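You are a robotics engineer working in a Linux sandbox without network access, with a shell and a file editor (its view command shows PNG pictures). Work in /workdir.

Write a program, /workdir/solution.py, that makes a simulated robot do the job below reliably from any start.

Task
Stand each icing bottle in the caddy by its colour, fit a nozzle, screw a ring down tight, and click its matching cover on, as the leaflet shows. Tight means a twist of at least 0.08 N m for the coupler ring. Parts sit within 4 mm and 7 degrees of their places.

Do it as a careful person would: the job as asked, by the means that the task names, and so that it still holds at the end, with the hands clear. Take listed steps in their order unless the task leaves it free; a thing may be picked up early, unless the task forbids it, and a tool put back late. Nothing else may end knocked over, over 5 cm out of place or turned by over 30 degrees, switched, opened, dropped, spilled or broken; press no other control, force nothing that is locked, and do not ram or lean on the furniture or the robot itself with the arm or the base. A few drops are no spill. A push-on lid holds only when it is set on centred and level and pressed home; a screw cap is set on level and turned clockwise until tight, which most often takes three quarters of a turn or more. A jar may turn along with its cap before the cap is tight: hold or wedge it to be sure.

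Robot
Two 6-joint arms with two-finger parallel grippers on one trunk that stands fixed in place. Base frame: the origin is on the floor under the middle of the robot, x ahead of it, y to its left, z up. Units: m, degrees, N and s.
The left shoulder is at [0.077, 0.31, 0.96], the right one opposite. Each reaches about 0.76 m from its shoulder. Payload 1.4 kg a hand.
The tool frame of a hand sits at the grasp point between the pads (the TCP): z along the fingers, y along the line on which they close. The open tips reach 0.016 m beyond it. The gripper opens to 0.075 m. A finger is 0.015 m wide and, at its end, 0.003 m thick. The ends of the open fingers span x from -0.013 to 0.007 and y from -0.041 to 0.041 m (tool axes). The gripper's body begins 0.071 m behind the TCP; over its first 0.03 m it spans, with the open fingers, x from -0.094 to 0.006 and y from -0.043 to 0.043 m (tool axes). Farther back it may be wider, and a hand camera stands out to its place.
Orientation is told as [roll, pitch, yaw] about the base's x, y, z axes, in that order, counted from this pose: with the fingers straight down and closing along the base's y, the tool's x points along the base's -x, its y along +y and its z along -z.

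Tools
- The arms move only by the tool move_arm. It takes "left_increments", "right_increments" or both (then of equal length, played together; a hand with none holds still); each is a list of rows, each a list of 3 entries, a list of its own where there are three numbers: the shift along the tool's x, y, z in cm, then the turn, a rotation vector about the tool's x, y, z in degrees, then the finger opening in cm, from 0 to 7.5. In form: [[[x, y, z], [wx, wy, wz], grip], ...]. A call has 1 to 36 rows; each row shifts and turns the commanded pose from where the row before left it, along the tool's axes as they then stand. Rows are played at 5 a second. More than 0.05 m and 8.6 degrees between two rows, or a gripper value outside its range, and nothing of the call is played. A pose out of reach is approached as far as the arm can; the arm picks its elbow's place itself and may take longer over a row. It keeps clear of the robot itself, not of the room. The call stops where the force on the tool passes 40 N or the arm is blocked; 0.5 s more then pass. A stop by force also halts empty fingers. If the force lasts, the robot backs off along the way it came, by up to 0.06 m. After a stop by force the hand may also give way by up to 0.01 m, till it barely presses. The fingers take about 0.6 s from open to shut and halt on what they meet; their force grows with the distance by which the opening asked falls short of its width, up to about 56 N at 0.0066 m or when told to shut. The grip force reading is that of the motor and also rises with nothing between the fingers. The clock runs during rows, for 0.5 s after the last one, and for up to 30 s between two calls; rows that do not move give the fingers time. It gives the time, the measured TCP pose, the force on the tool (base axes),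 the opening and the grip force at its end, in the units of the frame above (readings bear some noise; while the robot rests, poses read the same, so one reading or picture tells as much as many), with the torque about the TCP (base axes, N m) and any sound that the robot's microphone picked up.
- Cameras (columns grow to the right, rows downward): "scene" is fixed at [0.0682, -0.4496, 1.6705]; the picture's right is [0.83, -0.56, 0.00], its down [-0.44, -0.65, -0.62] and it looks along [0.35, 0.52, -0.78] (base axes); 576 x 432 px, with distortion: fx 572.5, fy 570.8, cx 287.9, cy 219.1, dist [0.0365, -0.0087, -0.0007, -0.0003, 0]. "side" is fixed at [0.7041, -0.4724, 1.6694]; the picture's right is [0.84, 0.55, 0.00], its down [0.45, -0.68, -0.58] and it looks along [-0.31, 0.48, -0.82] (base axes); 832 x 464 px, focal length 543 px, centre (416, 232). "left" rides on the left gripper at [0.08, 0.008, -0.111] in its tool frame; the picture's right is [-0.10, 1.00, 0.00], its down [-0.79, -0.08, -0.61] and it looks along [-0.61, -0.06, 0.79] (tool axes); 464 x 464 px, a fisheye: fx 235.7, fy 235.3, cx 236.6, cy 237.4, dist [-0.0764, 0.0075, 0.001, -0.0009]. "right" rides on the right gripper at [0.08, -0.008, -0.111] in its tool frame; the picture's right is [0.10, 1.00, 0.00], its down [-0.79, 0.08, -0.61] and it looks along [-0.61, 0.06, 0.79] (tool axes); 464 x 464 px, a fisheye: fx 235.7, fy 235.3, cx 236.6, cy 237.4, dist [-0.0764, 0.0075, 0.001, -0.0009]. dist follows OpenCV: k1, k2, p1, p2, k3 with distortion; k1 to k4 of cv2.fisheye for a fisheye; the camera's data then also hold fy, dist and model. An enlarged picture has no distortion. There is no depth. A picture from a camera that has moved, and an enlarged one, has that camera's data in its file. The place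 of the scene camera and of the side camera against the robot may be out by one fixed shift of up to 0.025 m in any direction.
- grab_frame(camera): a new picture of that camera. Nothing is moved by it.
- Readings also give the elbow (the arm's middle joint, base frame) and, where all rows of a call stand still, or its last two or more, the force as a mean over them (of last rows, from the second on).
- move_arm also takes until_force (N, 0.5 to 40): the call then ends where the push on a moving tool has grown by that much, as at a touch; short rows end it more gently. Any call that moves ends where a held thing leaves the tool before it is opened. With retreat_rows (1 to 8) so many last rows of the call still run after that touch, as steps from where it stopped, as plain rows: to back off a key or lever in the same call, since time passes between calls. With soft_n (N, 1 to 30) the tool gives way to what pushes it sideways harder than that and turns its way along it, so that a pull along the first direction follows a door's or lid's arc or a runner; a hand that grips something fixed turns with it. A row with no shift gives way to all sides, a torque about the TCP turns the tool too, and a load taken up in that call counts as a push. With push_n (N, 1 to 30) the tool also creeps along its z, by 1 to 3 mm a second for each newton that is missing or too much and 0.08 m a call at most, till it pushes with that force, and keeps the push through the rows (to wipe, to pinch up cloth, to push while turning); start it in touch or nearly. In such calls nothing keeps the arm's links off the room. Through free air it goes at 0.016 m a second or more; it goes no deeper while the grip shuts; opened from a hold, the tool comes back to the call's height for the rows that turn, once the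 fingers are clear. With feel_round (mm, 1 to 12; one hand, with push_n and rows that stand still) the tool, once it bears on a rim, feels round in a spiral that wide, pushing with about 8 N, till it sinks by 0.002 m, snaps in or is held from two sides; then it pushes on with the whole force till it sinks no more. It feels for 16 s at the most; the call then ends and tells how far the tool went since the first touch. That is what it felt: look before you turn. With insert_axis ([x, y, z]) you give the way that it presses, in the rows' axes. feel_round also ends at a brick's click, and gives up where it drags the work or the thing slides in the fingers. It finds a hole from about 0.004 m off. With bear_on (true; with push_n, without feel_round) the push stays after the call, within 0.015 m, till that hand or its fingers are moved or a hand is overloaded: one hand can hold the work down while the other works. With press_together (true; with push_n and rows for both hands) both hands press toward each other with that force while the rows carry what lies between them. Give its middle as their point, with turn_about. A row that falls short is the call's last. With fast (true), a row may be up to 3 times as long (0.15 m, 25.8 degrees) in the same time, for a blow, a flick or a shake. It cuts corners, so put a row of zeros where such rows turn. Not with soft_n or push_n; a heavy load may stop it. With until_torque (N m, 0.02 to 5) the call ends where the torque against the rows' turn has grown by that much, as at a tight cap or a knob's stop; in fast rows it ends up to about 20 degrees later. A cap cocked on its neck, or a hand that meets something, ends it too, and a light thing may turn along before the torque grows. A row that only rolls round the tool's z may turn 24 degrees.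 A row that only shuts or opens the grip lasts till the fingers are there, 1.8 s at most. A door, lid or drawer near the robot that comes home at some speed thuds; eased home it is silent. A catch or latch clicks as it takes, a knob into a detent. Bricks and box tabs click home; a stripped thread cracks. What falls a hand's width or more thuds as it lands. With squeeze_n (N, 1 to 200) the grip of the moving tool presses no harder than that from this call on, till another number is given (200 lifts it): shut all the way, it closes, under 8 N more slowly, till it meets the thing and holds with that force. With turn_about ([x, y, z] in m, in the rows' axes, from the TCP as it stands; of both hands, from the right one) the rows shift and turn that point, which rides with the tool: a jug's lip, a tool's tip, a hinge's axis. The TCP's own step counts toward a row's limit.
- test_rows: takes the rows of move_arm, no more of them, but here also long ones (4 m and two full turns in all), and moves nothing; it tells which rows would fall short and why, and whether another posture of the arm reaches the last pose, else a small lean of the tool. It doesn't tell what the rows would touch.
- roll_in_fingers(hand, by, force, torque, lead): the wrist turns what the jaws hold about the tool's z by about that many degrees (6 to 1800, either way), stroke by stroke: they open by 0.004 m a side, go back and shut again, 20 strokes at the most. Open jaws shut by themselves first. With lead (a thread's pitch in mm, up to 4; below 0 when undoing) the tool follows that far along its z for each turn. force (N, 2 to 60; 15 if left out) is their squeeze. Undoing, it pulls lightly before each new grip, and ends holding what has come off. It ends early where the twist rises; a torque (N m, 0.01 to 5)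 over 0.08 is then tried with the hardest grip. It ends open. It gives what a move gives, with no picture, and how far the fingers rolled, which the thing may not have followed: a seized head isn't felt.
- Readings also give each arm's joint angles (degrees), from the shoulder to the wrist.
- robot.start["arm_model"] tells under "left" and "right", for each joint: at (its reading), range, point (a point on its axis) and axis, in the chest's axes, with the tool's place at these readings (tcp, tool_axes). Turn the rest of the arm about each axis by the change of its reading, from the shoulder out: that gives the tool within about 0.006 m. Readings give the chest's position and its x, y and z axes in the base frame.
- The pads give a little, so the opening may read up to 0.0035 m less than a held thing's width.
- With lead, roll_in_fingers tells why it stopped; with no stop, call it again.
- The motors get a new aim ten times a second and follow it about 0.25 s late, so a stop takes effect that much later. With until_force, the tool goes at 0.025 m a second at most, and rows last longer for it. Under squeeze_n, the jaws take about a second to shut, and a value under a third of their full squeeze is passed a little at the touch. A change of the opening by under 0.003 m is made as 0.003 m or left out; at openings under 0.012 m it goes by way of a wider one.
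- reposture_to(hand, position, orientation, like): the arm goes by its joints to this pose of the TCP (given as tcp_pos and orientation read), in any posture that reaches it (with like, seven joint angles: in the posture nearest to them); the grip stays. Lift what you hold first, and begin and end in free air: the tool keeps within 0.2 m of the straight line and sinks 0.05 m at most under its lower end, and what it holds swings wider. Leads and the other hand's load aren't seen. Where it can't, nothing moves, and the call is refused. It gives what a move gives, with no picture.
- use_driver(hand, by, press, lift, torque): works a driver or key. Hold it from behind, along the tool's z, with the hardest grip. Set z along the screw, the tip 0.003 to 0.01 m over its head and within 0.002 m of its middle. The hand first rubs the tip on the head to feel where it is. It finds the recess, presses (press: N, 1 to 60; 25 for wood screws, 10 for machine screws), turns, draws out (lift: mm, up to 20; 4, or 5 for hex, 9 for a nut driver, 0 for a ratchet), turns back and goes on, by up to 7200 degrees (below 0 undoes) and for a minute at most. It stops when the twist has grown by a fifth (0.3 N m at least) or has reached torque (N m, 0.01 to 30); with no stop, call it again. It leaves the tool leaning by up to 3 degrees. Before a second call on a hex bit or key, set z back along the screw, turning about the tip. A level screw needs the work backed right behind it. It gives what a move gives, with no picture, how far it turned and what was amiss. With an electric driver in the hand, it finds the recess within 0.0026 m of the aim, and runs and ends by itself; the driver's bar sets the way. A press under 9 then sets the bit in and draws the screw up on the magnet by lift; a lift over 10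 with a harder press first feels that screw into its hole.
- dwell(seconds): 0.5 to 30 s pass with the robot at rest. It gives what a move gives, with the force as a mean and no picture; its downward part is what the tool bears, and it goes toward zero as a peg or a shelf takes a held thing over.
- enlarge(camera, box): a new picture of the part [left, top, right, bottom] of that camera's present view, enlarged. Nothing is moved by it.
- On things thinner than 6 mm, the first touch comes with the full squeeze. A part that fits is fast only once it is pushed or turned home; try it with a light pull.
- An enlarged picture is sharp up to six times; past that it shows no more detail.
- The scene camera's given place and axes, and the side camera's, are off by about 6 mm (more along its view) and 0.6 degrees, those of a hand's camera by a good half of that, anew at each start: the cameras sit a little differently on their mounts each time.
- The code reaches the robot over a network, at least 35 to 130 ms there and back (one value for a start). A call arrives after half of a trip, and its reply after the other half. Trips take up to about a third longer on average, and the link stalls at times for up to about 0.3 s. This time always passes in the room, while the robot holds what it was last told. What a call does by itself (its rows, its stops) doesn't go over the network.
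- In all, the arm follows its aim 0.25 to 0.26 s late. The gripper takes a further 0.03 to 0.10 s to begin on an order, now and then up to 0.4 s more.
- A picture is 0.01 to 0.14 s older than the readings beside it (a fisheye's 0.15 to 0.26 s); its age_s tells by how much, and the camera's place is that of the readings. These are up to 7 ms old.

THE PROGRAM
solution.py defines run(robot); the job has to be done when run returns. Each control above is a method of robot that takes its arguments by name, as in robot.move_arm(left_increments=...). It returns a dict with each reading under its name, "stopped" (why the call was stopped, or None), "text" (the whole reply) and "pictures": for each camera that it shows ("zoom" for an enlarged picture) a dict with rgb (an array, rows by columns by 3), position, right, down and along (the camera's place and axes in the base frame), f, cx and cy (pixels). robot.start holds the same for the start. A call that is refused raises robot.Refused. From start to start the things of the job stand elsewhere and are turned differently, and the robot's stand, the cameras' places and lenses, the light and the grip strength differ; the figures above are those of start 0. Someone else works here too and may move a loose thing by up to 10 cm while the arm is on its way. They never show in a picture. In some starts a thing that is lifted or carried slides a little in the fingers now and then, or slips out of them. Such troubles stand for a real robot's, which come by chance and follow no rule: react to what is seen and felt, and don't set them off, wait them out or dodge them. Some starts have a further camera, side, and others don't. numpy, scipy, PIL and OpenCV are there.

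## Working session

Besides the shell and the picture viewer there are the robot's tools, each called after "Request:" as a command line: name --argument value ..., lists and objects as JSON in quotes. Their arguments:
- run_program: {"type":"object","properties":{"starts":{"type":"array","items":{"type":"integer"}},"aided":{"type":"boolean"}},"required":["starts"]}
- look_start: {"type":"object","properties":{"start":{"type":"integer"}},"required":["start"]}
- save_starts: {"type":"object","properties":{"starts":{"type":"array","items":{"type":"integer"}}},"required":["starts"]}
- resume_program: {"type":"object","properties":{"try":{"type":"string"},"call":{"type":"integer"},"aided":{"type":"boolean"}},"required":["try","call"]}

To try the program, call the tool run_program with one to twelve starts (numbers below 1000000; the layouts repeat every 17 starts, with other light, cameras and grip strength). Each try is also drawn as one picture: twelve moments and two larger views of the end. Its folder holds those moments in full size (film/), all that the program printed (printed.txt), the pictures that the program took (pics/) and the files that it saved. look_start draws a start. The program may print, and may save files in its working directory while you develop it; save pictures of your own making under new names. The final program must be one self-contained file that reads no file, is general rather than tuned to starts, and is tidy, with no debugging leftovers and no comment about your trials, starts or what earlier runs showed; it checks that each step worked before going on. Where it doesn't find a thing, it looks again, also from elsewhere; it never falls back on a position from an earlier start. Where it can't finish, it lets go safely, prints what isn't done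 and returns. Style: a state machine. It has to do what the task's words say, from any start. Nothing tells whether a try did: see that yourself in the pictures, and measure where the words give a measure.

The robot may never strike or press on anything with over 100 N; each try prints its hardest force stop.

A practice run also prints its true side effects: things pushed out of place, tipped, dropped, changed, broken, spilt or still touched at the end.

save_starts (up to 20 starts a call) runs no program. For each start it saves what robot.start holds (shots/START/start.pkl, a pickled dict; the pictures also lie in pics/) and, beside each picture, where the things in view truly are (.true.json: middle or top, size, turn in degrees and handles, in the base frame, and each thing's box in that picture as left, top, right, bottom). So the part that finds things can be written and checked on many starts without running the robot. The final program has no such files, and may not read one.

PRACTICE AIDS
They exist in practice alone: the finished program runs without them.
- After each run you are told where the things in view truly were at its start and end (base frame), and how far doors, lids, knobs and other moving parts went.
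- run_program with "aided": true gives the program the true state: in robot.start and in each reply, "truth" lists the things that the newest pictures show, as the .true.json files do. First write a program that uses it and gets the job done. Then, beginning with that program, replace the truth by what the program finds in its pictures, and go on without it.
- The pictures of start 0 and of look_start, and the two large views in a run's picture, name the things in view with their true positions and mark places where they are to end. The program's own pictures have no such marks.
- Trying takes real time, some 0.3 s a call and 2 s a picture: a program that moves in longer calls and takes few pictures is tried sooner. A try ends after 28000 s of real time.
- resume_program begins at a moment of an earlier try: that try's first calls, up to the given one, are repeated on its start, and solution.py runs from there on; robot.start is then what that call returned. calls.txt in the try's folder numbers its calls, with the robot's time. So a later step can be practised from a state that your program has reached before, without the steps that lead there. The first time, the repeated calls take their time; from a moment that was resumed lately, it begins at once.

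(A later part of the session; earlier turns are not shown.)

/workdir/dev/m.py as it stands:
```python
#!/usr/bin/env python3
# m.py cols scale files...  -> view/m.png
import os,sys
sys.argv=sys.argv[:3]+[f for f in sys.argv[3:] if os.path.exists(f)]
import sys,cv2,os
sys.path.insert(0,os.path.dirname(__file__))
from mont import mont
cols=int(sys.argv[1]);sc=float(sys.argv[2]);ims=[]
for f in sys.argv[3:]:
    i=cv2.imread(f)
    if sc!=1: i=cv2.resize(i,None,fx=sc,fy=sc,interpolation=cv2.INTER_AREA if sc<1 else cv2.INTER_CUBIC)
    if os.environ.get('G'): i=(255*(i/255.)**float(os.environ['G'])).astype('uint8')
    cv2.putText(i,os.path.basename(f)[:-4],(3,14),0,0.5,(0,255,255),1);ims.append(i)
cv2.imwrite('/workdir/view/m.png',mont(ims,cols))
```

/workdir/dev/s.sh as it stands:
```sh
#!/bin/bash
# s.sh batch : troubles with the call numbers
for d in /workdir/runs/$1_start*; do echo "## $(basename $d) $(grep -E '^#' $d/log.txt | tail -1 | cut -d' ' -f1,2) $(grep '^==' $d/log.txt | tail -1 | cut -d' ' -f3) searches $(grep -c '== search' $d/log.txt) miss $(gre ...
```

```bash
cd /workdir && bash dev/s.sh 026; cat dev/l.sh dev/w.sh; tail -60 runs/026_start120/log.txt | cut -c1-220
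```

```text
## 026_start117 #1332 t1725.8 real2768 searches 1 miss 5
   #1332  All four bottles are fitted.
## 026_start118 #1367 t1800.1 real2729 searches 1 miss 0
   #474  lower: the ring is held up 4 mm over its place
   #1367  All four bottles are fitted.
## 026_start119 #1397 t1943.2 real2966 searches 2 miss 2
   #1397  All four bottles are fitted.
## 026_start120 #346 t377.4 real400 searches 1 miss 11
   #127  fetch: the green bottle is not seen where it should be
   #193  fetch: the green bottle is not seen where it should be
   #210  fetch: the green bottle is not seen where it should be
   #227  fetch: the green bottle is not seen where it should be
   #244  fetch: the green bottle is not seen where it should be
   #261  fetch: the green bottle is not seen where it should be
   #278  fetch: the green bottle is not seen where it should be
   #295  fetch: the green bottle is not seen where it should be
   #312  fetch: the green bottle is not seen where it should be
   #329  fetch: the green bottle is not seen where it should be
   #346  fetch: the green bottle is not seen where it should be
## 026_start121 #1524 t2017.9 real3166 searches 3 miss 9
   #889  lower: the ring is held up 4 mm over its place
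   #1524  All four bottles are fitted.
## 026_start122 #1424 t1889.0 real2853 searches 3 miss 4
   #340  fetch: the nozzle is not where it was
   #385  lower: a pose is out of the right arm's reach
   #1424  All four bottles are fitted.
## 026_start123 #443 t551.1 real681 searches 2 miss 3
   #408  lower: a pose is out of the left arm's reach
   #410  carry: a pose is out of the left arm's reach
   #411  carry: a pose is out of the left arm's reach
   #412  carry: a pose is out of the left arm's reach
   #413  carry: a pose is out of the left arm's reach
   #414  carry: a pose is out of the left arm's reach
   #415  carry: a pose is out of the left arm's reach
   #416  carry: a pose is out of the left arm's reach
   #417  carry: a pose is out of the left arm's reach
   #418  carry: a pose is out of the left arm's reach
   #443  fetch: the nozzle is not where it was
## 026_start124 #1355 t1780.2 real2795 searches 3 miss 0
   #1152  lower: the pink cover is held up 15 mm over its place
   #1355  All four bottles are fitted.
#!/bin/bash
# l.sh start [batch]: compact log
d=$(ls -d /workdir/runs/${2:-*}_start$1 | tail -1); cat $d/log.txt | sed "s/, /,/g; s/'//g; s/  */ /g" | cut -c1-${W:-190}
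#!/bin/bash
# w.sh start batch from to [grep -v pattern]: log lines between call numbers
W=${W:-150} /workdir/dev/l.sh $1 $2 | awk -v a=$3 -v b=$4 '{if(match($0,/#[0-9]+/)) n=substr($0,RSTART+1,RLENGTH-1)+0; if(n>=a&&n<=b) print}' | sed -E 's/ t[0-9.]+ / /; s/ T \[[^]]*\]//; s/ n[0-9]+ d / d/' | grep -vE "${5:-zzzz}"
#293 t323.7 l n2  [207.3, 349.2, 810.9] F [4.0, 0.4, -0.6] T [0.03, -0.04, 0.0] o 53.0 0.0   lag [-0.1, -0.0, -0.4]
#294 t324.7 l n2  [206.7, 349.8, 803.0] F [0.2, -0.2, 2.3] T [0.02, 0.04, 0.01] o 53.0 0.1   lag [-0.8, 0.6, -0.4]
#295 t325.7 l n2  [208.5, 350.0, 795.8] F [-1.0, -1.0, 2.5] T [0.05, 0.04, -0.03] o 53.0 0.1   lag [1.1, 0.8, 0.3]
   seel#297 green bottle q0.31/0.32 sh1.00 n238 d [-0.1, 1.0, -0.8] 0.5 own [207.3, 349.2, 740.6] lean 0.2  MISSING
PRINT fetch: the green bottle is not seen where it should be
== recover real353 ('bottle', 'green') green bottle  
#298 t327.9 l n1  [207.3, 350.0, 795.0] F [0.2, -0.5, 1.9] T [-0.03, 0.02, -0.01] o 53.0 0.0   lag [-0.2, -0.1, -0.3]
#299 t329.3 l n4  [205.8, 349.3, 823.8] F [0.4, -0.1, -2.3] T [0.0, 0.0, 0.04] o 53.0 0.0   lag [-0.8, -0.2, -1.3]
== choose real355 ('bottle', 'green') green bottle  
== fetch real356 ('bottle', 'green') green bottle ('left', 'tilt', -0.0, 'yaw', -11.5, 1.93) 
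#300 t331.8 l n5  [206.4, 349.9, 911.4] F [-2.9, -1.0, -1.4] T [0.0, -0.04, 0.03] o 53.0 0.1   lag [-1.2, 0.7, -0.6]
   seel#302 green bottle q0.83/0.82 sh1.00 n71 d [-0.0, -0.2, 0.4] 0.3 own [207.3, 349.0, 740.6] lean 0.3 ERR[-1, 1, 1] 
#303 t334.7 l n5  [207.2, 347.5, 850.2] F [0.2, 0.7, 1.9] T [0.03, 0.03, -0.03] o 53.0 0.0   lag [-0.6, -1.7, -0.4]
   seel#305 green bottle q0.80/0.80 sh1.00 n245 d [-0.3, 0.1, 0.2] 0.3 own [207.2, 349.1, 740.6] lean 0.2 ERR[-2, 1, 1] 
#306 t337.1 l n2  [207.7, 348.9, 842.4] F [1.2, 0.3, 0.9] T [-0.03, -0.01, 0.01] o 53.0 0.0   lag [0.2, -0.4, 0.0]
#307 t338.1 l n2  [207.5, 348.9, 835.6] F [-0.5, -1.5, 2.4] T [0.03, 0.02, 0.0] o 53.0 0.0   lag [-0.0, -0.2, 1.0]
#308 t339.1 l n2  [208.1, 349.3, 827.1] F [-0.2, -1.9, 2.0] T [-0.01, 0.05, -0.04] o 53.0 0.0   lag [0.6, 0.2, 0.3]
#309 t340.0 l n2  [208.8, 349.3, 818.6] F [-0.7, -0.8, 3.1] T [0.0, 0.06, 0.02] o 53.0 0.1   lag [1.3, 0.2, -0.4]
#310 t341.0 l n2  [207.2, 349.0, 811.4] F [-0.3, 1.6, 2.1] T [-0.04, -0.02, 0.0] o 53.0 0.1   lag [-0.3, -0.3, 0.2]
#311 t342.0 l n2  [208.0, 349.6, 803.7] F [-0.5, -0.6, 3.1] T [-0.03, 0.01, -0.01] o 53.0 0.2   lag [0.5, 0.4, 0.3]
#312 t343.0 l n2  [206.9, 349.3, 795.2] F [-1.3, -0.2, 2.9] T [-0.02, 0.03, 0.0] o 53.0 0.0   lag [-0.5, 0.2, -0.4]
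   seel#314 green bottle q0.30/0.31 sh1.00 n241 d [-0.3, 0.8, -0.7] 0.6 own [207.2, 349.1, 740.6] lean 0.2  MISSING
PRINT fetch: the green bottle is not seen where it should be
== recover real370 ('bottle', 'green') green bottle  
#315 t345.1 l n1  [206.7, 349.3, 795.2] F [-0.8, -0.1, 1.4] T [-0.05, 0.06, -0.01] o 53.0 0.1   lag [0.2, -0.2, -0.1]
#316 t346.5 l n4  [205.0, 349.3, 824.0] F [1.3, 0.3, -2.2] T [-0.01, -0.01, -0.02] o 53.0 0.0   lag [-1.0, 0.5, -1.2]
== choose real371 ('bottle', 'green') green bottle  
== fetch real372 ('bottle', 'green') green bottle ('left', 'tilt', -0.0, 'yaw', -11.6, 1.93) 
#317 t349.1 l n5  [208.0, 349.2, 911.2] F [-3.2, 0.0, -0.9] T [-0.03, 0.0, -0.06] o 53.0 0.0   lag [0.4, -0.0, -0.8]
   seel#319 green bottle q0.83/0.83 sh1.00 n71 d [-0.2, -0.3, 0.2] 0.4 own [207.0, 348.9, 740.6] lean 0.3 ERR[-2, 1, 1] 
#320 t352.0 l n5  [207.5, 349.7, 851.6] F [0.3, -0.3, 2.6] T [-0.01, 0.02, 0.02] o 53.0 0.1   lag [-0.2, 0.9, 1.1]
   seel#322 green bottle q0.81/0.81 sh1.00 n245 d [-0.3, 1.2, 0.5] 0.4 own [207.1, 349.7, 740.5] lean 0.2 ERR[-2, 2, 1] 
#323 t354.3 l n2  [208.2, 349.6, 843.7] F [-1.5, -0.3, 2.3] T [0.02, 0.04, -0.02] o 53.0 0.0   lag [0.8, -0.0, 0.1]
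#324 t355.3 l n2  [206.4, 349.2, 836.3] F [-0.3, -0.4, 2.5] T [0.0, 0.02, 0.0] o 53.0 0.0   lag [-1.0, -0.5, 0.7]
#325 t356.3 l n2  [207.0, 349.4, 827.9] F [-0.9, 0.0, 1.7] T [-0.03, 0.04, 0.0] o 53.0 0.1   lag [-0.4, -0.2, 0.4]
#326 t357.3 l n2  [207.5, 349.4, 819.3] F [-0.8, -0.1, 2.0] T [0.05, 0.02, 0.04] o 53.0 0.0   lag [0.1, -0.3, -0.2]
#327 t358.2 l n2  [207.4, 349.1, 811.5] F [-0.3, 0.3, 2.9] T [0.0, 0.04, 0.03] o 53.0 0.0   lag [0.1, -0.6, -0.0]
#328 t359.2 l n2  [207.1, 350.2, 803.3] F [-1.4, -0.2, 2.4] T [0.03, 0.03, 0.02] o 53.0 0.0   lag [-0.2, 0.5, -0.2]
#329 t360.2 l n2  [207.6, 349.9, 796.0] F [-0.3, -0.6, 1.5] T [-0.01, 0.04, 0.0] o 53.0 0.1   lag [0.3, 0.3, 0.5]
   seel#331 green bottle q0.34/0.33 sh1.00 n238 d [0.1, 0.4, -0.9] 0.4 own [207.1, 349.7, 740.5] lean 0.2  MISSING
PRINT fetch: the green bottle is not seen where it should be
== recover real385 ('bottle', 'green') green bottle  
#332 t362.4 l n1  [207.5, 350.8, 796.1] F [-2.2, -2.0, 0.4] T [0.0, -0.01, 0.02] o 53.0 0.1   lag [-0.0, 0.6, -0.1]
#333 t363.8 l n4  [206.2, 350.5, 825.0] F [0.8, -1.5, -2.3] T [-0.01, 0.0, -0.01] o 53.0 0.0   lag [-0.4, 0.2, -1.1]
== choose real386 ('bottle', 'green') green bottle  
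== fetch real388 ('bottle', 'green') green bottle ('left', 'tilt', -0.0, 'yaw', -11.3, 1.93) 
#334 t366.3 l n5  [207.5, 349.1, 910.5] F [-2.5, 1.0, -2.0] T [-0.01, -0.02, -0.01] o 53.0 0.0   lag [-0.0, -0.6, -1.5]
   seel#336 green bottle q0.81/0.82 sh1.00 n70 d [-0.3, -0.9, 0.9] 0.4 own [207.0, 348.9, 740.6] lean 0.4 ERR[-2, 1, 1] 
#337 t369.2 l n5  [207.7, 347.9, 850.8] F [-0.7, 1.4, 2.3] T [-0.04, 0.04, -0.03] o 53.0 0.1   lag [0.1, -1.0, 0.3]
   seel#339 green bottle q0.82/0.82 sh1.00 n244 d [-0.2, 0.6, 0.4] 0.5 own [207.0, 349.3, 740.6] lean 0.2 ERR[-2, 1, 1] 
#340 t371.6 l n2  [207.1, 349.3, 842.9] F [-0.1, -2.0, 1.4] T [0.01, 0.02, 0.04] o 53.0 0.1   lag [-0.3, 0.0, 0.0]
#341 t372.6 l n2  [207.0, 349.4, 835.8] F [1.0, -0.2, 1.8] T [0.0, 0.02, 0.01] o 53.0 0.1   lag [-0.4, 0.2, 0.8]
#342 t373.5 l n2  [208.3, 349.3, 827.4] F [-0.6, 0.1, 2.6] T [-0.03, 0.03, 0.0] o 53.0 0.0   lag [1.0, 0.0, 0.3]
#343 t374.5 l n2  [207.7, 349.8, 819.5] F [-0.8, 1.8, 3.5] T [-0.07, 0.04, -0.03] o 53.0 0.0   lag [0.4, 0.5, 0.3]
#344 t375.5 l n2  [207.6, 349.7, 811.3] F [1.8, 0.9, 1.9] T [0.0, 0.06, 0.01] o 53.0 0.1   lag [0.3, 0.4, -0.0]
#345 t376.5 l n2  [207.2, 349.6, 803.1] F [0.1, 0.6, 2.7] T [-0.03, 0.06, 0.02] o 53.0 0.0   lag [-0.1, 0.3, -0.3]
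#346 t377.4 l n2  [206.4, 349.1, 795.7] F [-0.4, 0.7, 2.6] T [0.01, 0.03, -0.02] o 53.0 0.0   lag [-0.9, -0.2, 0.1]
   seel#348 green bottle q0.30/0.30 sh1.00 n241 d [-0.2, 0.4, -0.5] 0.6 own [207.0, 349.3, 740.6] lean 0.2  MISSING
PRINT fetch: the green bottle is not seen where it should be
== recover real400 ('bottle', 'green') green bottle  
```

```bash
cd /workdir && python3 dev/m.py 3 1.0 runs/026_start120/dbg/0339.jpg runs/026_start120/dbg/0348.jpg runs/026_start120/dbg/0336.jpg && cat src/b_vision.py
```

```text
# ---------------------------------------------------------------- pictures

PINK, YELLOW, GREEN, BLUE, PALE, WOOD, OTHER = range(7)
COLOUR_NAMES = ("pink", "yellow", "green", "blue")


def colour_classes(rgb):
    hue, richness, level = np.moveaxis(cv2.cvtColor(rgb / 255, cv2.COLOR_RGB2HSV), -1, 0)
    return np.select([level < 0.06,
                      ((hue > 315) | (hue < 14)) & (richness > 0.28),
                      (hue > 38) & (hue < 65) & (richness > 0.62),
                      (hue >= 65) & (hue < 150) & (richness > 0.35),
                      (hue > 185) & (hue < 245) & (richness > 0.27),
                      richness < 0.35,
                      (hue >= 14) & (hue < 42)],
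                     [OTHER, PINK, YELLOW, GREEN, BLUE, PALE, WOOD], OTHER)


class Picture:
    """One picture with its lens; points are given in the camera's own axes."""

    def __init__(self, data):
        self.rgb = data["rgb"]
        self.size = np.array(self.rgb.shape[1::-1])
        self.focal = np.array([data["f"], data.get("fy", data["f"])], float)
        self.centre = np.array([data["cx"], data["cy"]], float) - 0.5
        self.lens = data.get("model")
        self.dist = np.array(data.get("dist", np.zeros(5)), float)
        axes = np.array([data["right"], data["down"], data["along"]], float).T
        self.given = Pose(data["position"], Rotation.from_matrix(axes).as_matrix())
        self.soft = cv2.GaussianBlur(self.rgb.astype(np.float32), (0, 0), 0.7 if self.lens else 1.0)
        self.classes = colour_classes(self.soft)

    def project(self, points):
        xy, z, k = points[..., :2], points[..., 2:], self.dist
        if self.lens == "fisheye":
            r = np.linalg.norm(xy, axis=-1, keepdims=True) + 1e-12
            a = np.minimum(np.arctan2(r, z), 1.5)
            u = xy / r * a * (1 + a**2 * (k[0] + a**2 * (k[1] + a**2 * (k[2] + a**2 * k[3]))))
        else:
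            u = xy / np.maximum(z, 1e-3)
            r2 = np.minimum((u * u).sum(-1, keepdims=True), 2.0)
            u = u * (1 + r2 * (k[0] + r2 * k[1]))
        return u * self.focal + self.centre

    def rays(self, pixels):
        u = (np.asarray(pixels, float) - self.centre) / self.focal
        seen = np.linalg.norm(u, axis=-1, keepdims=True) + 1e-12
        a, k = seen, self.dist
        for _ in range(8):
            a = seen / (1 + a**2 * (k[0] + a**2 * k[1]))
        if self.lens == "fisheye":
            return np.concatenate([u / seen * np.sin(a), np.cos(a)], -1)
        return unit(np.concatenate([u / seen * a, np.ones_like(a)], -1))

    def shows(self, pixels, border=3):
        inside = ((pixels > border) & (pixels < self.size - 1 - border)).all(-1)
        if self.lens == "fisheye":
            inside &= np.linalg.norm(pixels - self.centre, axis=-1) < self.size[0] / 2 - border
        return inside

    def sample(self, pixels):
        grid = np.asarray(pixels, np.float32).reshape(len(pixels), -1, 2)
        out = cv2.remap(self.soft, grid[..., 0], grid[..., 1], cv2.INTER_CUBIC, borderMode=cv2.BORDER_REPLICATE)
        return out.reshape(np.shape(pixels)[:-1] + (3,))

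    def class_at(self, pixels):
        column, row = np.moveaxis(np.clip(np.rint(pixels), 0, self.size - 1).astype(int), -1, 0)
        return np.where(self.shows(pixels), self.classes[row, column], OTHER)


# ---------------------------------------------------------------- shapes

ANY, LIGHT, DARK, TINT = range(4)     # what marks an edge; LIGHT and DARK tell of its inner side


class Edges:
    """Points on a shape's visible edges, each with a tangent, a step to the inner side and a cue."""

    def __init__(self, points, tangents, inward, cues):
        self.points, self.tangents, self.inward, self.cues = points, tangents, inward, cues

    @staticmethod
    def join(parts):
        return Edges(*(np.concatenate([getattr(e, name) for e in parts])
                       for name in ("points", "tangents", "inward", "cues")))

    @staticmethod
    def circle(centre, radius, cue, gap):
        a = np.linspace(0, 2 * np.pi, max(16, int(2 * np.pi * radius / gap)), endpoint=False)
        out = np.c_[np.cos(a), np.sin(a), 0 * a]
        return Edges(centre + radius * out, np.cross(UP, out), -out, np.full(len(a), cue))

    @staticmethod
    def line(a, b, inward, cue, gap):
        a, b = np.asarray(a, float), np.asarray(b, float)
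        n = max(2, int(np.linalg.norm(b - a) / gap))
        share = (np.arange(n)[:, None] + 0.5) / n
        return Edges(a + share * (b - a), np.tile(unit(b - a), (n, 1)), np.tile(inward, (n, 1)), np.full(n, cue))

    def only(self, keep):
        return Edges(self.points[keep], self.tangents[keep], self.inward[keep], self.cues[keep])


class Lathe:
    """A round part about its z axis, with its foot at the origin. All figures are in mm.

    outline and bore are (radius, height) pairs; rims are (radius, height, cue) creases or colour
    borders; walls are (radius, height, radius, height, cue) stretches that show as silhouettes;
    skin is the height at which its own colour shows; finest is the largest pixel at which it can be told;
    least is the share of its edge points that a picture has to bear out.
    """

    STEPS = np.r_[np.arange(1, 12), np.arange(12, 110, 2)] * MM

    def __init__(self, name, outline, rims, walls, skin, finest, least, bore=None):
        self.name, self.skin, self.finest, self.least = name, skin * MM, finest * MM, least
        self.outline = np.array(outline) * MM
        self.bore = None if bore is None else np.array(bore) * MM
        self.rims = [(r * MM, z * MM, cue) for r, z, cue in rims]
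        self.walls = [(*(np.array(wall[:4]) * MM), wall[4]) for wall in walls]
        self.radius, self.height = self.outline.max(0)
        self.middle = UP * self.height / 2
        self.span = np.hypot(self.radius, self.height / 2)

    def hides(self, points, eye, grow):
        """Which points the part hides from the eye."""
        sight = unit(eye - points)
        ahead = np.maximum(((self.middle - points) * sight).sum(1) - self.span, 0)
        near = np.linalg.norm(np.cross(self.middle - points, sight), axis=1) < self.span + abs(grow)
        way = points[near, None] + sight[near, None] * (ahead[near, None] + self.STEPS)[..., None]
        r, z = np.hypot(way[..., 0], way[..., 1]), way[..., 2]
        solid = (z > -grow) & (z < self.height + grow) & (r < self.radius_at(z) + grow)
        if self.bore is not None:
            solid &= r > np.interp(z, *self.bore.T[::-1]) - grow
        hidden = np.zeros(len(points), bool)
        hidden[near] = solid.any(1)
        return hidden

    def leaning(self, lean):
        """Its pose where it touches the ground over the origin, with its top leaning towards +x."""
        return Pose(UP * (self.outline @ [abs(np.sin(lean)), -np.cos(lean)]).max(), rot([0, lean, 0]))

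    def radius_at(self, height):
        return np.interp(height, *self.outline.T[::-1])

    def distance(self, points):
        r, z = np.hypot(points[..., 0], points[..., 1]), points[..., 2]
        heights = np.linspace(0, self.height, 25)
        out = np.maximum(r[..., None] - self.radius_at(heights), 0)
        return np.hypot(out, np.maximum(np.abs(z[..., None] - heights) - self.height / 48, 0)).min(-1)

    def skin_points(self, feet, axis, eye, aside=0.0):
        """Where parts standing on these feet show their own colour to the eye."""
        core = feet + self.skin * axis
        across = unit(np.cross(axis, eye - core))
        return core + self.radius_at(self.skin) * (np.cos(aside) * np.cross(across, axis) + np.sin(aside) * across)

    def edges(self, eye, gap):
        parts = [Edges.circle(UP * z, r, cue, gap) for r, z, cue in self.rims]
        for r0, z0, r1, z1, cue in self.walls:
            cosine = (r0 + (r0 - r1) / (z1 - z0) * (z0 - eye[2])) / (np.hypot(*eye[:2]) + 1e-9)
            if abs(cosine) < 0.97:
                for side in (1, -1):
                    out = flat(heading(eye) + side * np.arccos(cosine))
                    parts.append(Edges.line(out * r0 + UP * z0, out * r1 + UP * z1, -out, cue, gap))
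        edges = Edges.join(parts)
        return edges.only(~self.hides(edges.points, eye, -0.15 * MM))


def box_hides(points, eye, normals, offsets):
    """Which points the convex solid {normals . x <= offsets} hides from the eye."""
    start = offsets - normals @ eye
    pace = (points - eye) @ normals.T
    with np.errstate(divide="ignore", invalid="ignore"):
        share = start / pace
    enter = np.where(pace < 0, share, 0).max(1)
    leave = np.where(pace >= 0, share, 1).min(1)
    return enter < np.minimum(leave, 1)


class Block:
    """A convex solid, given by its faces' outward NORMALS and their OFFSETS from the origin."""

    NORMALS = OFFSETS = None
    finest, least = 3 * MM, 0.55

    def hides(self, points, eye, grow):
        return box_hides(points, eye, self.NORMALS, self.OFFSETS + grow)

    def distance(self, points):
        return (points @ self.NORMALS.T - self.OFFSETS).max(-1)


class Leaflet(Block):
    """The leaflet on its stand, with the middle of its lower edge at the origin, leaning towards +x."""

    HALF, LEAN, HEIGHT = 0.215, 35 * DEG, 0.27
    NORMALS = np.array([[-np.cos(LEAN), 0, np.sin(LEAN)], [1, 0, 0], [0, 1, 0], [0, -1, 0], [0, 0, 1]])
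    OFFSETS = np.array([0, 0.2, HALF, HALF, HEIGHT])
    name, middle, span = "leaflet", np.zeros(3), HALF

    def edges(self, eye, gap):
        slope, half = np.array([np.sin(self.LEAN), 0, np.cos(self.LEAN)]), np.array([0, self.HALF, 0])
        sides = [Edges.line(k * half, k * half + 0.05 * slope, -k * unit(half), LIGHT, gap) for k in (1, -1)]
        return Edges.join(sides + [Edges.line(-half, half, slope, LIGHT, 3 * gap)])


class Caddy(Block):
    """The wooden block, with its foot's middle at the origin and its holes along x, pink to blue."""

    HALF = np.array([133, 40]) * MM
    HEIGHT, FLOOR = 28 * MM, 8 * MM
    HOLES = (np.arange(4) - 1.5) * 66 * MM
    HOLE_RADIUS = 21 * MM
    TAG_Y, TAG_HALF = -31 * MM, np.array([18, 6]) * MM
    TAGS = np.c_[HOLES, [TAG_Y] * 4, [HEIGHT] * 4]
    NORMALS = np.array([[1, 0, 0], [-1, 0, 0], [0, 1, 0], [0, -1, 0], [0, 0, 1.0]])
    OFFSETS = np.r_[np.repeat(HALF, 2), HEIGHT]
    name, middle, span = "caddy", UP * HEIGHT, 0.14

    def frame(self, centre, half, trim, cue, gap):
        lines = []
        for k in range(4):
            out, along = flat(k * np.pi / 2), flat((k + 1) * np.pi / 2)
            middle, reach = centre + out * half[k % 2], along * (half[1 - k % 2] - trim)
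            lines.append(Edges.line(middle - reach, middle + reach, -out, cue, gap))
        return lines

    def edges(self, eye, gap):
        gap *= 2
        parts = self.frame(self.middle, self.HALF, 6 * MM, ANY, gap * 1.5)
        for tag in self.TAGS:
            parts.append(Edges.circle(tag * [1, 0, 1], self.HOLE_RADIUS, ANY, gap))
            parts += self.frame(tag, self.TAG_HALF, MM, TINT, gap * 0.7)
        return Edges.join(parts)


class Fingers:
    """The gripper as its own camera sees it, in the tool frame."""

    OUTER = np.array([[6, 3.4, 13], [6, 5.7, 0], [6, 7.5, -10], [6, 15.7, -30], [6, 23.9, -50]]) * MM
    INNER = np.array([[-8.2, 0.1, 12], [-18.5, 0.1, 0], [-34.5, 1.6, -15], [-46.8, 2.3, -30]]) * MM
    name, middle, span = "fingers", np.zeros(3), 0.07

    def __init__(self, opening):
        self.half = opening / 2

    def hides(self, points, eye, grow):
        hidden = box_hides(points, eye, np.array([[1, 0, 0], [-1, 0, 0], [0, 1, 0], [0, -1, 0], [0, 0, 1.0]]),
                           np.array([10, 95, 28, 28, -56]) * MM + [grow, grow, self.half, self.half, grow])
        for side in (1, -1):
            normals = np.array([[1, 0, 0], [0, 0, 1], [0, -side, 0], [0, side, 0.33], [-1, 0, 0.97]])
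            offsets = np.array([6.5 * MM, 16 * MM, -self.half, self.half + 7.5 * MM, 19.5 * MM])
            hidden |= box_hides(points, eye, normals, offsets + grow)
        return hidden

    def edges(self, eye, gap):
        parts = []
        for side in (1, -1):
            for corners, inward in ((self.OUTER, [0, -side, 0]), (self.INNER, [1, 0, 0])):
                corners = corners * [1, side, 1] + [0, side * self.half, 0]
                parts += [Edges.line(a, b, inward, ANY, gap) for a, b in zip(corners, corners[1:])]
        return Edges.join(parts)


BOTTLE = Lathe(
    "bottle", skin=30, finest=2.4, least=0.6,
    outline=[(19, 0), (19, 64), (17.5, 66.7), (10.5, 71.5), (10.5, 84), (7.4, 84.1), (5.6, 94)],
    rims=[(19, 57, TINT), (4.5, 94, TINT), (18.7, 0.6, ANY)],
    walls=[(19, 3, 19, 55, ANY)])
NOZZLE = Lathe(
    "nozzle", skin=14, finest=0.9, least=0.42,
    outline=[(10, 0), (10, 1), (8.5, 1.1), (8.5, 11.5), (2.9, 32)],
    rims=[(10, 1, ANY), (8.55, 1.2, DARK), (2.9, 32, LIGHT), (2.1, 32, DARK)],
    walls=[(8.5, 2, 8.5, 11, ANY), (7.7, 14.4, 3.1, 31, ANY)])
RING = Lathe(
    "ring", skin=9, finest=1.0, least=0.6,
    outline=[(14.5, 0), (14.5, 14.5), (13.8, 14.6), (13.8, 16)],
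    bore=[(12, 0), (12, 14), (9.1, 14.1), (9.1, 16)],
    rims=[(9.1, 16, ANY), (14.45, 0, ANY), (13.8, 16, ANY)],
    walls=[(14.55, 1, 14.55, 14, ANY)])
COVER = Lathe(
    "cover", skin=11, finest=1.0, least=0.55,
    outline=[(8.5, 0), (8.5, 17.5), (7.8, 19.2), (6, 20)],
    rims=[(8.45, 0, TINT), (7.9, 19.1, TINT)],
    walls=[(8.5, 1, 8.5, 17, TINT)])
CADDY, LEAFLET = Caddy(), Leaflet()


# ---------------------------------------------------------------- fitting shapes to pictures

def edge_strength(step, colour, cues):
    """How well a colour step towards the inner side fits each cue, relative to the brightness there."""
    level = np.linalg.norm(colour, axis=-1) + 25
    light = (step * unit(colour)).sum(-1)
    tint = np.sqrt(np.maximum((step * step).sum(-1) - light**2, 0))
    cues = cues.reshape((-1,) + (1,) * (light.ndim - 1))
    light = np.select([cues == LIGHT, cues == DARK, cues == TINT],
                      [np.maximum(light, 0), np.maximum(-light, 0), 0.3 * np.abs(light)], np.abs(light))
    return np.hypot(light, tint * np.where((cues == LIGHT) | (cues == DARK), light > 0, 2.5)) / level


class View:
    """A picture together with its camera's pose and the solids that may block the sight."""

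    def __init__(self, picture, camera, blockers=()):
        self.picture, self.camera, self.blockers = picture, camera, blockers

    def project(self, points):
        return self.picture.project(self.camera.local(points))

    def pixel_size(self, point):
        local = self.camera.local(point)
        slant = 1.0 if self.picture.lens else max(unit(local)[2], 0.5) ** 1.5
        return slant * np.linalg.norm(local) / self.picture.focal[0]

    def clear(self, points):
        """Which points lie in the picture with nothing before them."""
        keep = self.picture.shows(self.project(points))
        grow = 0.6 * MM + 1.5 * self.pixel_size(points.mean(0))
        for shape, pose in self.blockers:
            if keep.any():
                keep[keep] = ~shape.hides(pose.local(points[keep]), pose.local(self.camera.p), grow)
        return keep

    def outline(self, shape, pose, spacing=3.0, depth=1.0):
        """Visible edge points with their pixels, inward normals and cues, and the share not hidden.

        What is hidden is judged as if the shape stood that many times as far from the camera.
        """
        gap = max(spacing * self.pixel_size(pose.apply(shape.middle)), 0.5 * MM)
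        edges = shape.edges(pose.local(self.camera.p), gap)
        keep = self.clear(self.camera.p + depth * (pose.apply(edges.points) - self.camera.p))
        edges = edges.only(keep)
        points = pose.apply(edges.points)
        pixels = self.project(points)
        along = unit(self.project(points + 1e-4 * edges.tangents @ pose.R.T) - pixels)
        normals = along[:, ::-1] * [-1, 1]
        inner = self.project(points + 1e-4 * edges.inward @ pose.R.T) - pixels
        normals *= np.where((inner * normals).sum(1) < 0, -1, 1)[:, None]
        return points, pixels, normals, edges.cues, keep.mean()

    def nearest_edges(self, pixels, normals, cues, reach):
        """The distance along each normal to the likeliest edge, and that edge's strength."""
        steps = np.arange(-reach - 1, reach + 1.01, 0.5)
        line = pixels[:, None] + normals[:, None] * steps[:, None]
        side = normals[:, None, ::-1] * [-1, 1]
        colours = sum(self.picture.sample(line + k * side) for k in (-1, 0, 1)) / 3
        change = colours[:, 2:] - colours[:, :-2]
        strength = edge_strength(change, (colours[:, 2:] + colours[:, :-2]) / 2, cues)
        peak = (strength[:, 1:-1] >= strength[:, 2:]) & (strength[:, 1:-1] > strength[:, :-2])
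        appeal = np.where(peak, np.sqrt(strength[:, 1:-1]), 0) * np.exp(-0.7 * (steps[2:-2] / reach) ** 2)
        rows, best = np.arange(len(pixels)), appeal.argmax(1) + 1
        found = np.where(appeal.max(1) > 0, strength[rows, best], 0)
        size = np.linalg.norm(change, axis=2)
        best = np.clip(best + np.stack([size[rows, best + k] for k in (-1, 0, 1)]).argmax(0) - 1, 1, len(steps) - 4)
        a, b, c = (size[rows, best + k] for k in (-1, 0, 1))
        fine = np.clip(0.5 * (a - c) / np.minimum(a - 2 * b + c, -1e-6), -1, 1)
        return steps[best + 1] + 0.5 * fine, found

    def contrast(self, places, normals, cues, step):
        """How well an outline matches the picture; places holds, for each edge point, a row of pixels."""
        across = normals[:, None] * max(0.7, step * 0.6)
        inner, outer = self.picture.sample(places + across), self.picture.sample(places - across)
        strength = edge_strength(inner - outer, (inner + outer) / 2, cues)
        return (self.picture.shows(places) * strength / (strength + 0.12)).mean(0)

    def match(self, shape, pose, shifts, step):
        """How well the shape matches the picture at each of these shifts from the pose."""
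        points, _, normals, cues, share = self.outline(shape, pose)
        if len(points) < 12 or share < 0.35:
            return np.zeros(len(shifts))
        keep = evenly(len(points), 60)
        return self.contrast(self.project(points[keep, None] + shifts), normals[keep], cues[keep], step)

    def hits(self, pixels, height):
        """Where the rays through these pixels meet that level, as far as that is in the work area."""
        rays = self.picture.rays(pixels[self.picture.shows(pixels)]) @ self.camera.R.T
        points = self.camera.p + rays * (height - self.camera.p[2]) / np.minimum(rays[:, 2:], -1e-3)
        return points[in_work_area(points)]

    def class_at(self, points):
        return self.picture.class_at(self.project(points))

    def colour_of(self, shape, pose):
        """The colour class that most of the part's skin shows, or None if there is no such class."""
        points = shape.skin_points(pose.p, pose.axis, self.camera.p, np.linspace(-0.9, 0.9, 9)[:, None])
        if shape is BOTTLE and unit(self.camera.p - pose.p) @ pose.axis > np.cos(28 * DEG):
            points = pose.apply(Edges.circle(UP * shape.height, 2 * MM, ANY, MM).points)
        counts = np.bincount(self.class_at(points[self.clear(points)]), minlength=OTHER + 1)
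        return int(counts.argmax()) if counts.max() >= max(2, 0.6 * counts.sum()) else None

    def rough_twist(self, shape, pose, spread):
        """The likeliest twist that slides the shape's outline onto its best match in the picture."""
        points, pixels, normals, cues, _ = self.outline(shape, pose)
        if len(points) < 12:
            return np.zeros(6)
        anchor = points.mean(0)
        lens = self.slopes(anchor[None])[0] @ twist_map(pose.apply(shape.middle), anchor)[:3]
        doubt = lens @ spread @ lens.T + np.eye(2)
        reach = min(3.5 * np.sqrt(np.linalg.eigvalsh(doubt)[-1]), 90.0)
        step = max(1.0, reach / 30)
        shifts, keep = mesh(*[np.arange(-reach, reach + 1e-6, step)] * 2), evenly(len(points), 160)
        match = self.contrast(pixels[keep, None] + shifts, normals[keep], cues[keep], step)
        shift = shifts[np.argmax(match - 0.004 * ((shifts @ np.linalg.inv(doubt)) * shifts).sum(1))]
        return spread @ lens.T @ np.linalg.solve(doubt, shift)

    def fit(self, shape, pose, spread, guess=None):
        """Fits the shape's pose to the picture, given the covariance of the twist about its middle."""
        centre = pose.apply(shape.middle)
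        start, to_foot = Pose(centre, pose.R), Pose(-shape.middle)
        twist = start.twist_to(guess @ Pose(shape.middle)) if guess else self.rough_twist(shape, pose, spread)
        scale = 1.0 if self.picture.lens else max(1.3, 0.4 * MM / self.pixel_size(centre))
        for reach in np.array([4, 3.5, 3, 2, 2, 1.5]) * scale:
            now = start.nudged(twist)
            depth = np.linalg.norm(centre - self.camera.p) / np.linalg.norm(now.p - self.camera.p)
            points, pixels, normals, cues, share = self.outline(shape, now @ to_foot, depth=depth)
            if len(points) < 12:
                return None
            misses, strength = self.nearest_edges(pixels, normals, cues, reach)
            pull = np.einsum("ni,nij->nj", normals, self.slopes(points))
            J = np.c_[pull, np.cross(points - now.p, pull)]
            wanted = misses + J @ twist
            trust = np.clip((strength - 0.012) / 0.04, 0, 1) / (0.6 * scale) ** 2
            for _ in range(4):
                left = wanted - J @ twist
                weights = trust / (1 + (left / (0.3 * reach)) ** 2) ** 2
                info, evidence = J.T @ (J * weights[:, None]), J.T @ (weights * wanted)
                twist = spread @ np.linalg.solve(np.eye(6) + info @ spread, evidence)
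        agree = (np.abs(wanted - J @ twist) < 0.6 * scale) & (strength > 0.025)
        return Fit(start.nudged(twist) @ to_foot, twist, info, evidence, agree.mean(), share, len(points))

    def slopes(self, points):
        """Pixels moved per metre that the points move along each base axis."""
        pixels = self.project(points)
        return np.stack([(self.project(points + 1e-5 * e) - pixels) / 1e-5 for e in np.eye(3)], -1)


class Fit:
    """A fitted pose, with what the picture tells of its twist and how many edge points agree."""

    def __init__(self, pose, twist, info, evidence, quality, share, count):
        self.pose, self.twist, self.info, self.evidence = pose, twist, info, evidence
        self.quality, self.share, self.count = quality, share, count


# ---------------------------------------------------------------- finding things

def best_apart(found, gap, count):
    """The best of these (score, pose, middle) finds whose middles lie apart."""
    kept = []
    for score, pose, middle in sorted(found, key=lambda find: -find[0]):
        if score > 0.2 and len(kept) < count and all(np.linalg.norm(middle - m) > gap for _, m in kept):
            kept.append((pose, middle))
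    return [pose for pose, _ in kept]


def sweep_part(view, shape, stances, classes):
    """Likely poses of a part that rests in one of these stances (poses over the origin)."""
    step = 1.4 if view.picture.lens else 2.5
    pixels = mesh(*[np.arange(0, size, step) for size in view.picture.size])
    found = []
    for stance in stances:
        middle = stance.apply(shape.middle)
        feet = view.hits(pixels, middle[2]) - middle + stance.p
        feet = feet[np.isin(view.class_at(shape.skin_points(feet, stance.axis, view.camera.p)), classes)]
        tiles, tile_of = np.unique(np.rint(feet[:, :2] / 0.04) @ [1000, 1], return_inverse=True)
        for tile in range(len(tiles)):
            some = feet[tile_of == tile]
            centre = some.mean(0)
            if len(some) > 3 and view.pixel_size(centre) < max(shape.finest, 1.8 * MM):
                scores = view.match(shape, Pose(centre, stance.R), some - centre, step)
                pose = Pose(some[scores.argmax()], stance.R)
                found.append((scores.max(), pose, pose.apply(shape.middle)))
    return best_apart(found, shape.radius, 14)


def sweep_slide(view, shape, pose, tool):
    """The likeliest pose of a held part that has slid down between the pads, and perhaps swung."""
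    closing, pinch = tool.R[:, 1], tool.apply(PINCH)
    shifts = mesh(np.arange(-4, 4.1) * MM, np.arange(0, 0.3 * shape.height, MM)) @ [np.cross(closing, UP), -UP]
    found = []
    for swing in np.arange(-12, 13, 6) * DEG:
        swung = pose.turned(swing * closing, pinch)
        scores = view.match(shape, swung, shifts, 2.5)
        found.append((scores.max(), swung.shifted(shifts[scores.argmax()])))
    return max(found, key=lambda find: find[0])[1]


def sweep_caddy(view):
    """Likely poses of the caddy, from the colours of its tags."""
    pixels = mesh(*[np.arange(0, size, 2.0) for size in view.picture.size])
    spots = view.hits(pixels, TABLE_Z + CADDY.HEIGHT)
    classes = view.class_at(spots)
    tinted = [spots[classes == colour] for colour in range(4)]
    tinted = [some[evenly(len(some), 1200)] for some in tinted]
    found = []
    for yaw in np.arange(0, 360, 3) * DEG:
        R = rot(yaw * UP)
        tags = CADDY.TAGS @ R.T
        feet = np.vstack([some - tag for some, tag in zip(tinted, tags)])
        feet = feet[(view.class_at(feet[:, None] + tags) == np.arange(4)).sum(1) >= 3]
        tiles, tile_of = np.unique(np.rint(feet[:, :2] / 0.06) @ [1000, 1], return_inverse=True)
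        for tile in range(len(tiles)):
            centre = feet[tile_of == tile].mean(0)
            shifts = mesh(np.arange(-24, 25, 2), np.arange(-20, 21, 2), [0]) * MM @ R.T
            scores = view.match(CADDY, Pose(centre, R), shifts, 2.5)
            found.append((scores.max(), Pose(centre + shifts[scores.argmax()], R), centre + tags[0]))
    return best_apart(found, 0.02, 4)


def sweep_leaflet(view, caddy):
    """Likely poses of the leaflet, which stands behind the caddy."""
    centre = caddy.p + [0.12, 0.04, 0]
    shifts = mesh(np.arange(-90, 110, 4), np.arange(-160, 160, 4), [0]) * MM
    found = []
    for yaw in np.arange(-12, 12.1, 1.5) * DEG:
        scores = view.match(LEAFLET, Pose(centre, rot(yaw * UP)), shifts, 3)
        pose = Pose(centre + shifts[scores.argmax()], rot(yaw * UP))
        found.append((scores.max(), pose, pose.p))
    return best_apart(found, 0.01, 2)
```

View /workdir/view/m.png

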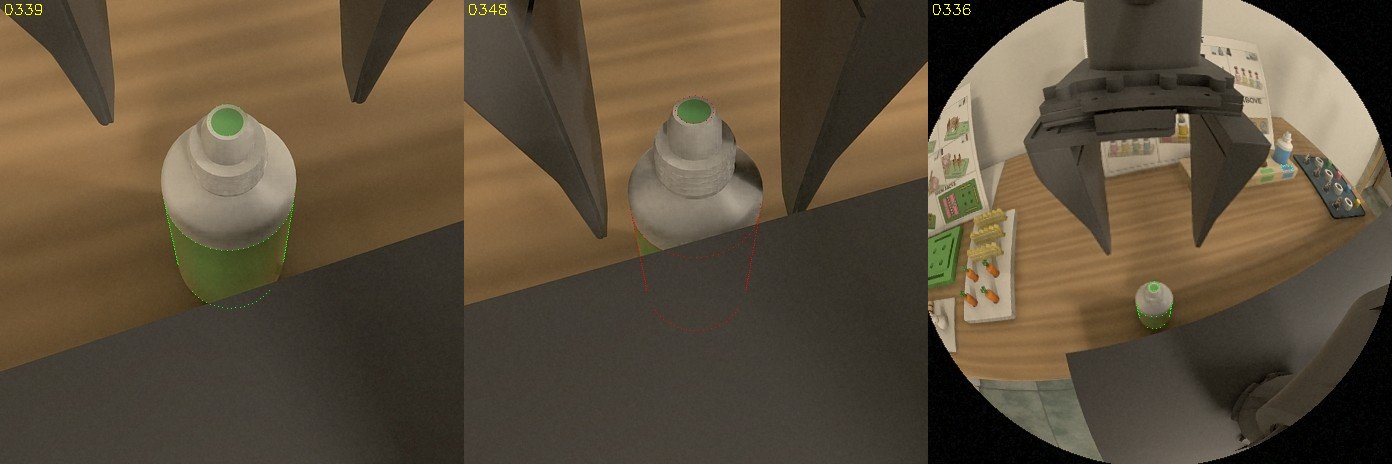

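```bash
cd /workdir && ls shots | head -30; ls runs/026_start120/pics | sed -n '1,5p;100,140p'; python3 dev/m.py 2 1.0 start0/pics/000_side.png start0/pics/000_scene.png; cat src/a_base.py | sed -n 1,194p
```

```text
0
1
10
11
12
13
14
15
16
2
3
4
5
6
7
8
9
000_left.json
000_left.png
000_right.json
000_right.png
000_scene.json
234_zoom.png
244_zoom.json
244_zoom.png
249_left.json
249_left.png
253_zoom.json
253_zoom.png
262_zoom.json
262_zoom.png
268_left.json
268_left.png
271_zoom.json
271_zoom.png
280_zoom.json
280_zoom.png
286_left.json
286_left.png
289_zoom.json
289_zoom.png
299_zoom.json
299_zoom.png
304_left.json
304_left.png
307_zoom.json
307_zoom.png
317_zoom.json
317_zoom.png
322_left.json
322_left.png
325_zoom.json
325_zoom.png
335_zoom.json
335_zoom.png
340_left.json
340_left.png
343_zoom.json
343_zoom.png
353_zoom.json
353_zoom.png
358_left.json
358_left.png
from collections import Counter

import cv2
import numpy as np
from scipy.spatial.transform import Rotation

MM = 1e-3
DEG = np.pi / 180
UP = np.array([0.0, 0.0, 1.0])
TABLE_Z = 0.740
TRAY_Z = 0.744
WORK_AREA = np.array([[0.08, -0.62], [0.84, 0.68]])
FINGERS_DOWN = np.diag([-1.0, 1.0, -1.0])
PINCH = np.array([-1, 0, 12]) * MM      # where the pads meet a part, in the tool frame


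# ---------------------------------------------------------------- geometry

def rot(vector):
    return cv2.Rodrigues(np.asarray(vector, float))[0]


def rotvec(matrix):
    return Rotation.from_matrix(matrix).as_rotvec()


def unit(v):
    v = np.asarray(v, float)
    return v / (np.linalg.norm(v, axis=-1, keepdims=True) + 1e-12)


def skew(v):
    return np.array([[0, -v[2], v[1]], [v[2], 0, -v[0]], [-v[1], v[0], 0]])


def mesh(*ranges):
    return np.stack(np.meshgrid(*ranges, indexing="ij"), -1).reshape(-1, len(ranges))


def evenly(count, most):
    """At most so many indices, spread evenly over count."""
    return np.linspace(0, count - 1, min(count, most)).astype(int)


def in_work_area(points):
    return ((points[..., :2] > WORK_AREA[0]) & (points[..., :2] < WORK_AREA[1])).all(-1)


def wrap(angle):
    return (angle + np.pi) % (2 * np.pi) - np.pi


def heading(v):
    return np.arctan2(v[1], v[0])


def flat(angle):
    return np.array([np.cos(angle), np.sin(angle), 0.0])


def angle_between(a, b):
    return np.arctan2(np.linalg.norm(np.cross(a, b)), a @ b)


def turn_onto(a, b):
    """The smallest rotation that takes direction a to direction b."""
    return rot(unit(np.cross(a, b)) * angle_between(a, b))


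def attitude(yaw, tilt):
    """Tool axes with a level closing line and the fingers leaning out towards yaw."""
    return rot([0, 0, yaw]) @ rot([0, -tilt, 0]) @ FINGERS_DOWN


class Pose:
    """A rigid placement: origin p and axes R."""

    def __init__(self, p=(0, 0, 0), R=None):
        self.p = np.array(p, float)
        self.R = np.eye(3) if R is None else np.array(R, float)

    def __matmul__(self, other):
        return Pose(self.p + self.R @ other.p, self.R @ other.R)

    def inverse(self):
        return Pose(-self.R.T @ self.p, self.R.T)

    def apply(self, points):
        return np.asarray(points) @ self.R.T + self.p

    def local(self, points):
        return (np.asarray(points) - self.p) @ self.R

    def shifted(self, shift):
        return Pose(self.p + shift, self.R)

    def nudged(self, twist):
        """Shifted by twist[:3] and turned about its own origin by twist[3:]."""
        return Pose(self.p + twist[:3], rot(twist[3:]) @ self.R)

    def turned(self, vector, centre):
        turn = rot(vector)
        return Pose(centre + turn @ (self.p - centre), turn @ self.R)

    def twist_to(self, other):
        return np.r_[other.p - self.p, rotvec(other.R @ self.R.T)]

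    @property
    def axis(self):
        return self.R[:, 2]


def hand_at(pinch, axes):
    return Pose(pinch - axes @ PINCH, axes)


def squared(hold):
    """The same hold, with the round part spun so that its y lies along the closing line."""
    x = unit(np.cross([0, 1, 0], hold.axis))
    return Pose(hold.p, np.c_[x, np.cross(hold.axis, x), hold.axis])


def twist_map(origin, point, axes=np.eye(3)):
    """Maps a twist about origin, given in those axes, to a base-axes twist about point."""
    return np.block([[axes, -skew(point - origin) @ axes], [np.zeros((3, 3)), axes]])


class Chain:
    """One arm's kinematics, from the robot's own arm model."""

    JOINTS = [0, 1, 3, 4, 5, 6]
    LINK_MASS = np.array([0.1, 1.5, 1.0, 0.45, 0.4, 0.6])
    MOTOR_GIVE = 1 / np.array([240, 240, 240, 21, 15, 15])          # radians for each N m; the readings show it
    LINK_GIVE = 1 / np.array([820, 820, 1150, 190, 190, 190])       # the same past the motors, where they do not

    def __init__(self, model, chest):
        pick = self.JOINTS
        self.points = np.array(model["point"])[pick] + chest
        self.axes = unit(np.array(model["axis"])[pick])
        self.zero = np.array(model["at"])[pick] * DEG
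        self.low, self.high = np.array(model["range"])[pick].T * DEG
        self.tool = Pose(np.array(model["tcp"]) + chest,
                         Rotation.from_matrix(np.array(model["tool_axes"]).T).as_matrix())
        self.base = self.points[0]

    def forward(self, q):
        """The tool's pose, and each joint's point and axis."""
        R, t = np.eye(3), np.zeros(3)
        points, axes = np.empty((6, 3)), np.empty((6, 3))
        for i in range(6):
            points[i], axes[i] = R @ self.points[i] + t, R @ self.axes[i]
            R = R @ rot(self.axes[i] * (q[i] - self.zero[i]))
            t = points[i] - R @ self.points[i]
        return Pose(t, R) @ self.tool, points, axes

    def solve(self, goal, q):
        """Joint angles near q that give this pose, or None."""
        q = np.array(q, float)
        for _ in range(25):
            tool, points, axes = self.forward(q)
            miss = tool.twist_to(goal)
            if np.abs(miss).max() < 2e-5:
                return q
            J = np.vstack([np.cross(axes, tool.p - points).T, axes.T])
            step = J.T @ np.linalg.solve(J @ J.T + 1e-5 * np.eye(6), miss)
            q += step * min(1.0, 0.5 / np.abs(step).max())
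            q[2] = max(q[2], 16 * DEG)
        return None

    def margin(self, q):
        """How far the posture is from a joint's end or a stretched elbow."""
        return min((q - self.low).min(), (self.high - q).min(), q[2] - 26 * DEG)

    def jacobian(self, q, point):
        _, points, axes = self.forward(q)
        return np.vstack([np.cross(axes, point - points).T, axes.T])

    def pressing(self, q, force):
        """The angles to ask for, so that the soft joints stand at q and press straight down at the pinch."""
        return q - force * self.levers(q)[2] * (self.MOTOR_GIVE + self.LINK_GIVE)

    def flex(self, q, force):
        """How far the pinch lies from its reading while it presses down."""
        levers = self.levers(q)
        return levers @ (force * levers[2] * self.LINK_GIVE)

    def levers(self, q):
        return self.jacobian(q, self.forward(q)[0].apply(PINCH))[:3]

    def weight_torque(self, q):
        tool, points, axes = self.forward(q)
        middles = (points + np.vstack([points[1:], tool.p])) / 2
        weights = -9.81 * self.LINK_MASS[:, None] * UP
        return np.array([axes[i] @ np.cross(middles[i:] - points[i], weights[i:]).sum(0) for i in range(6)])
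```

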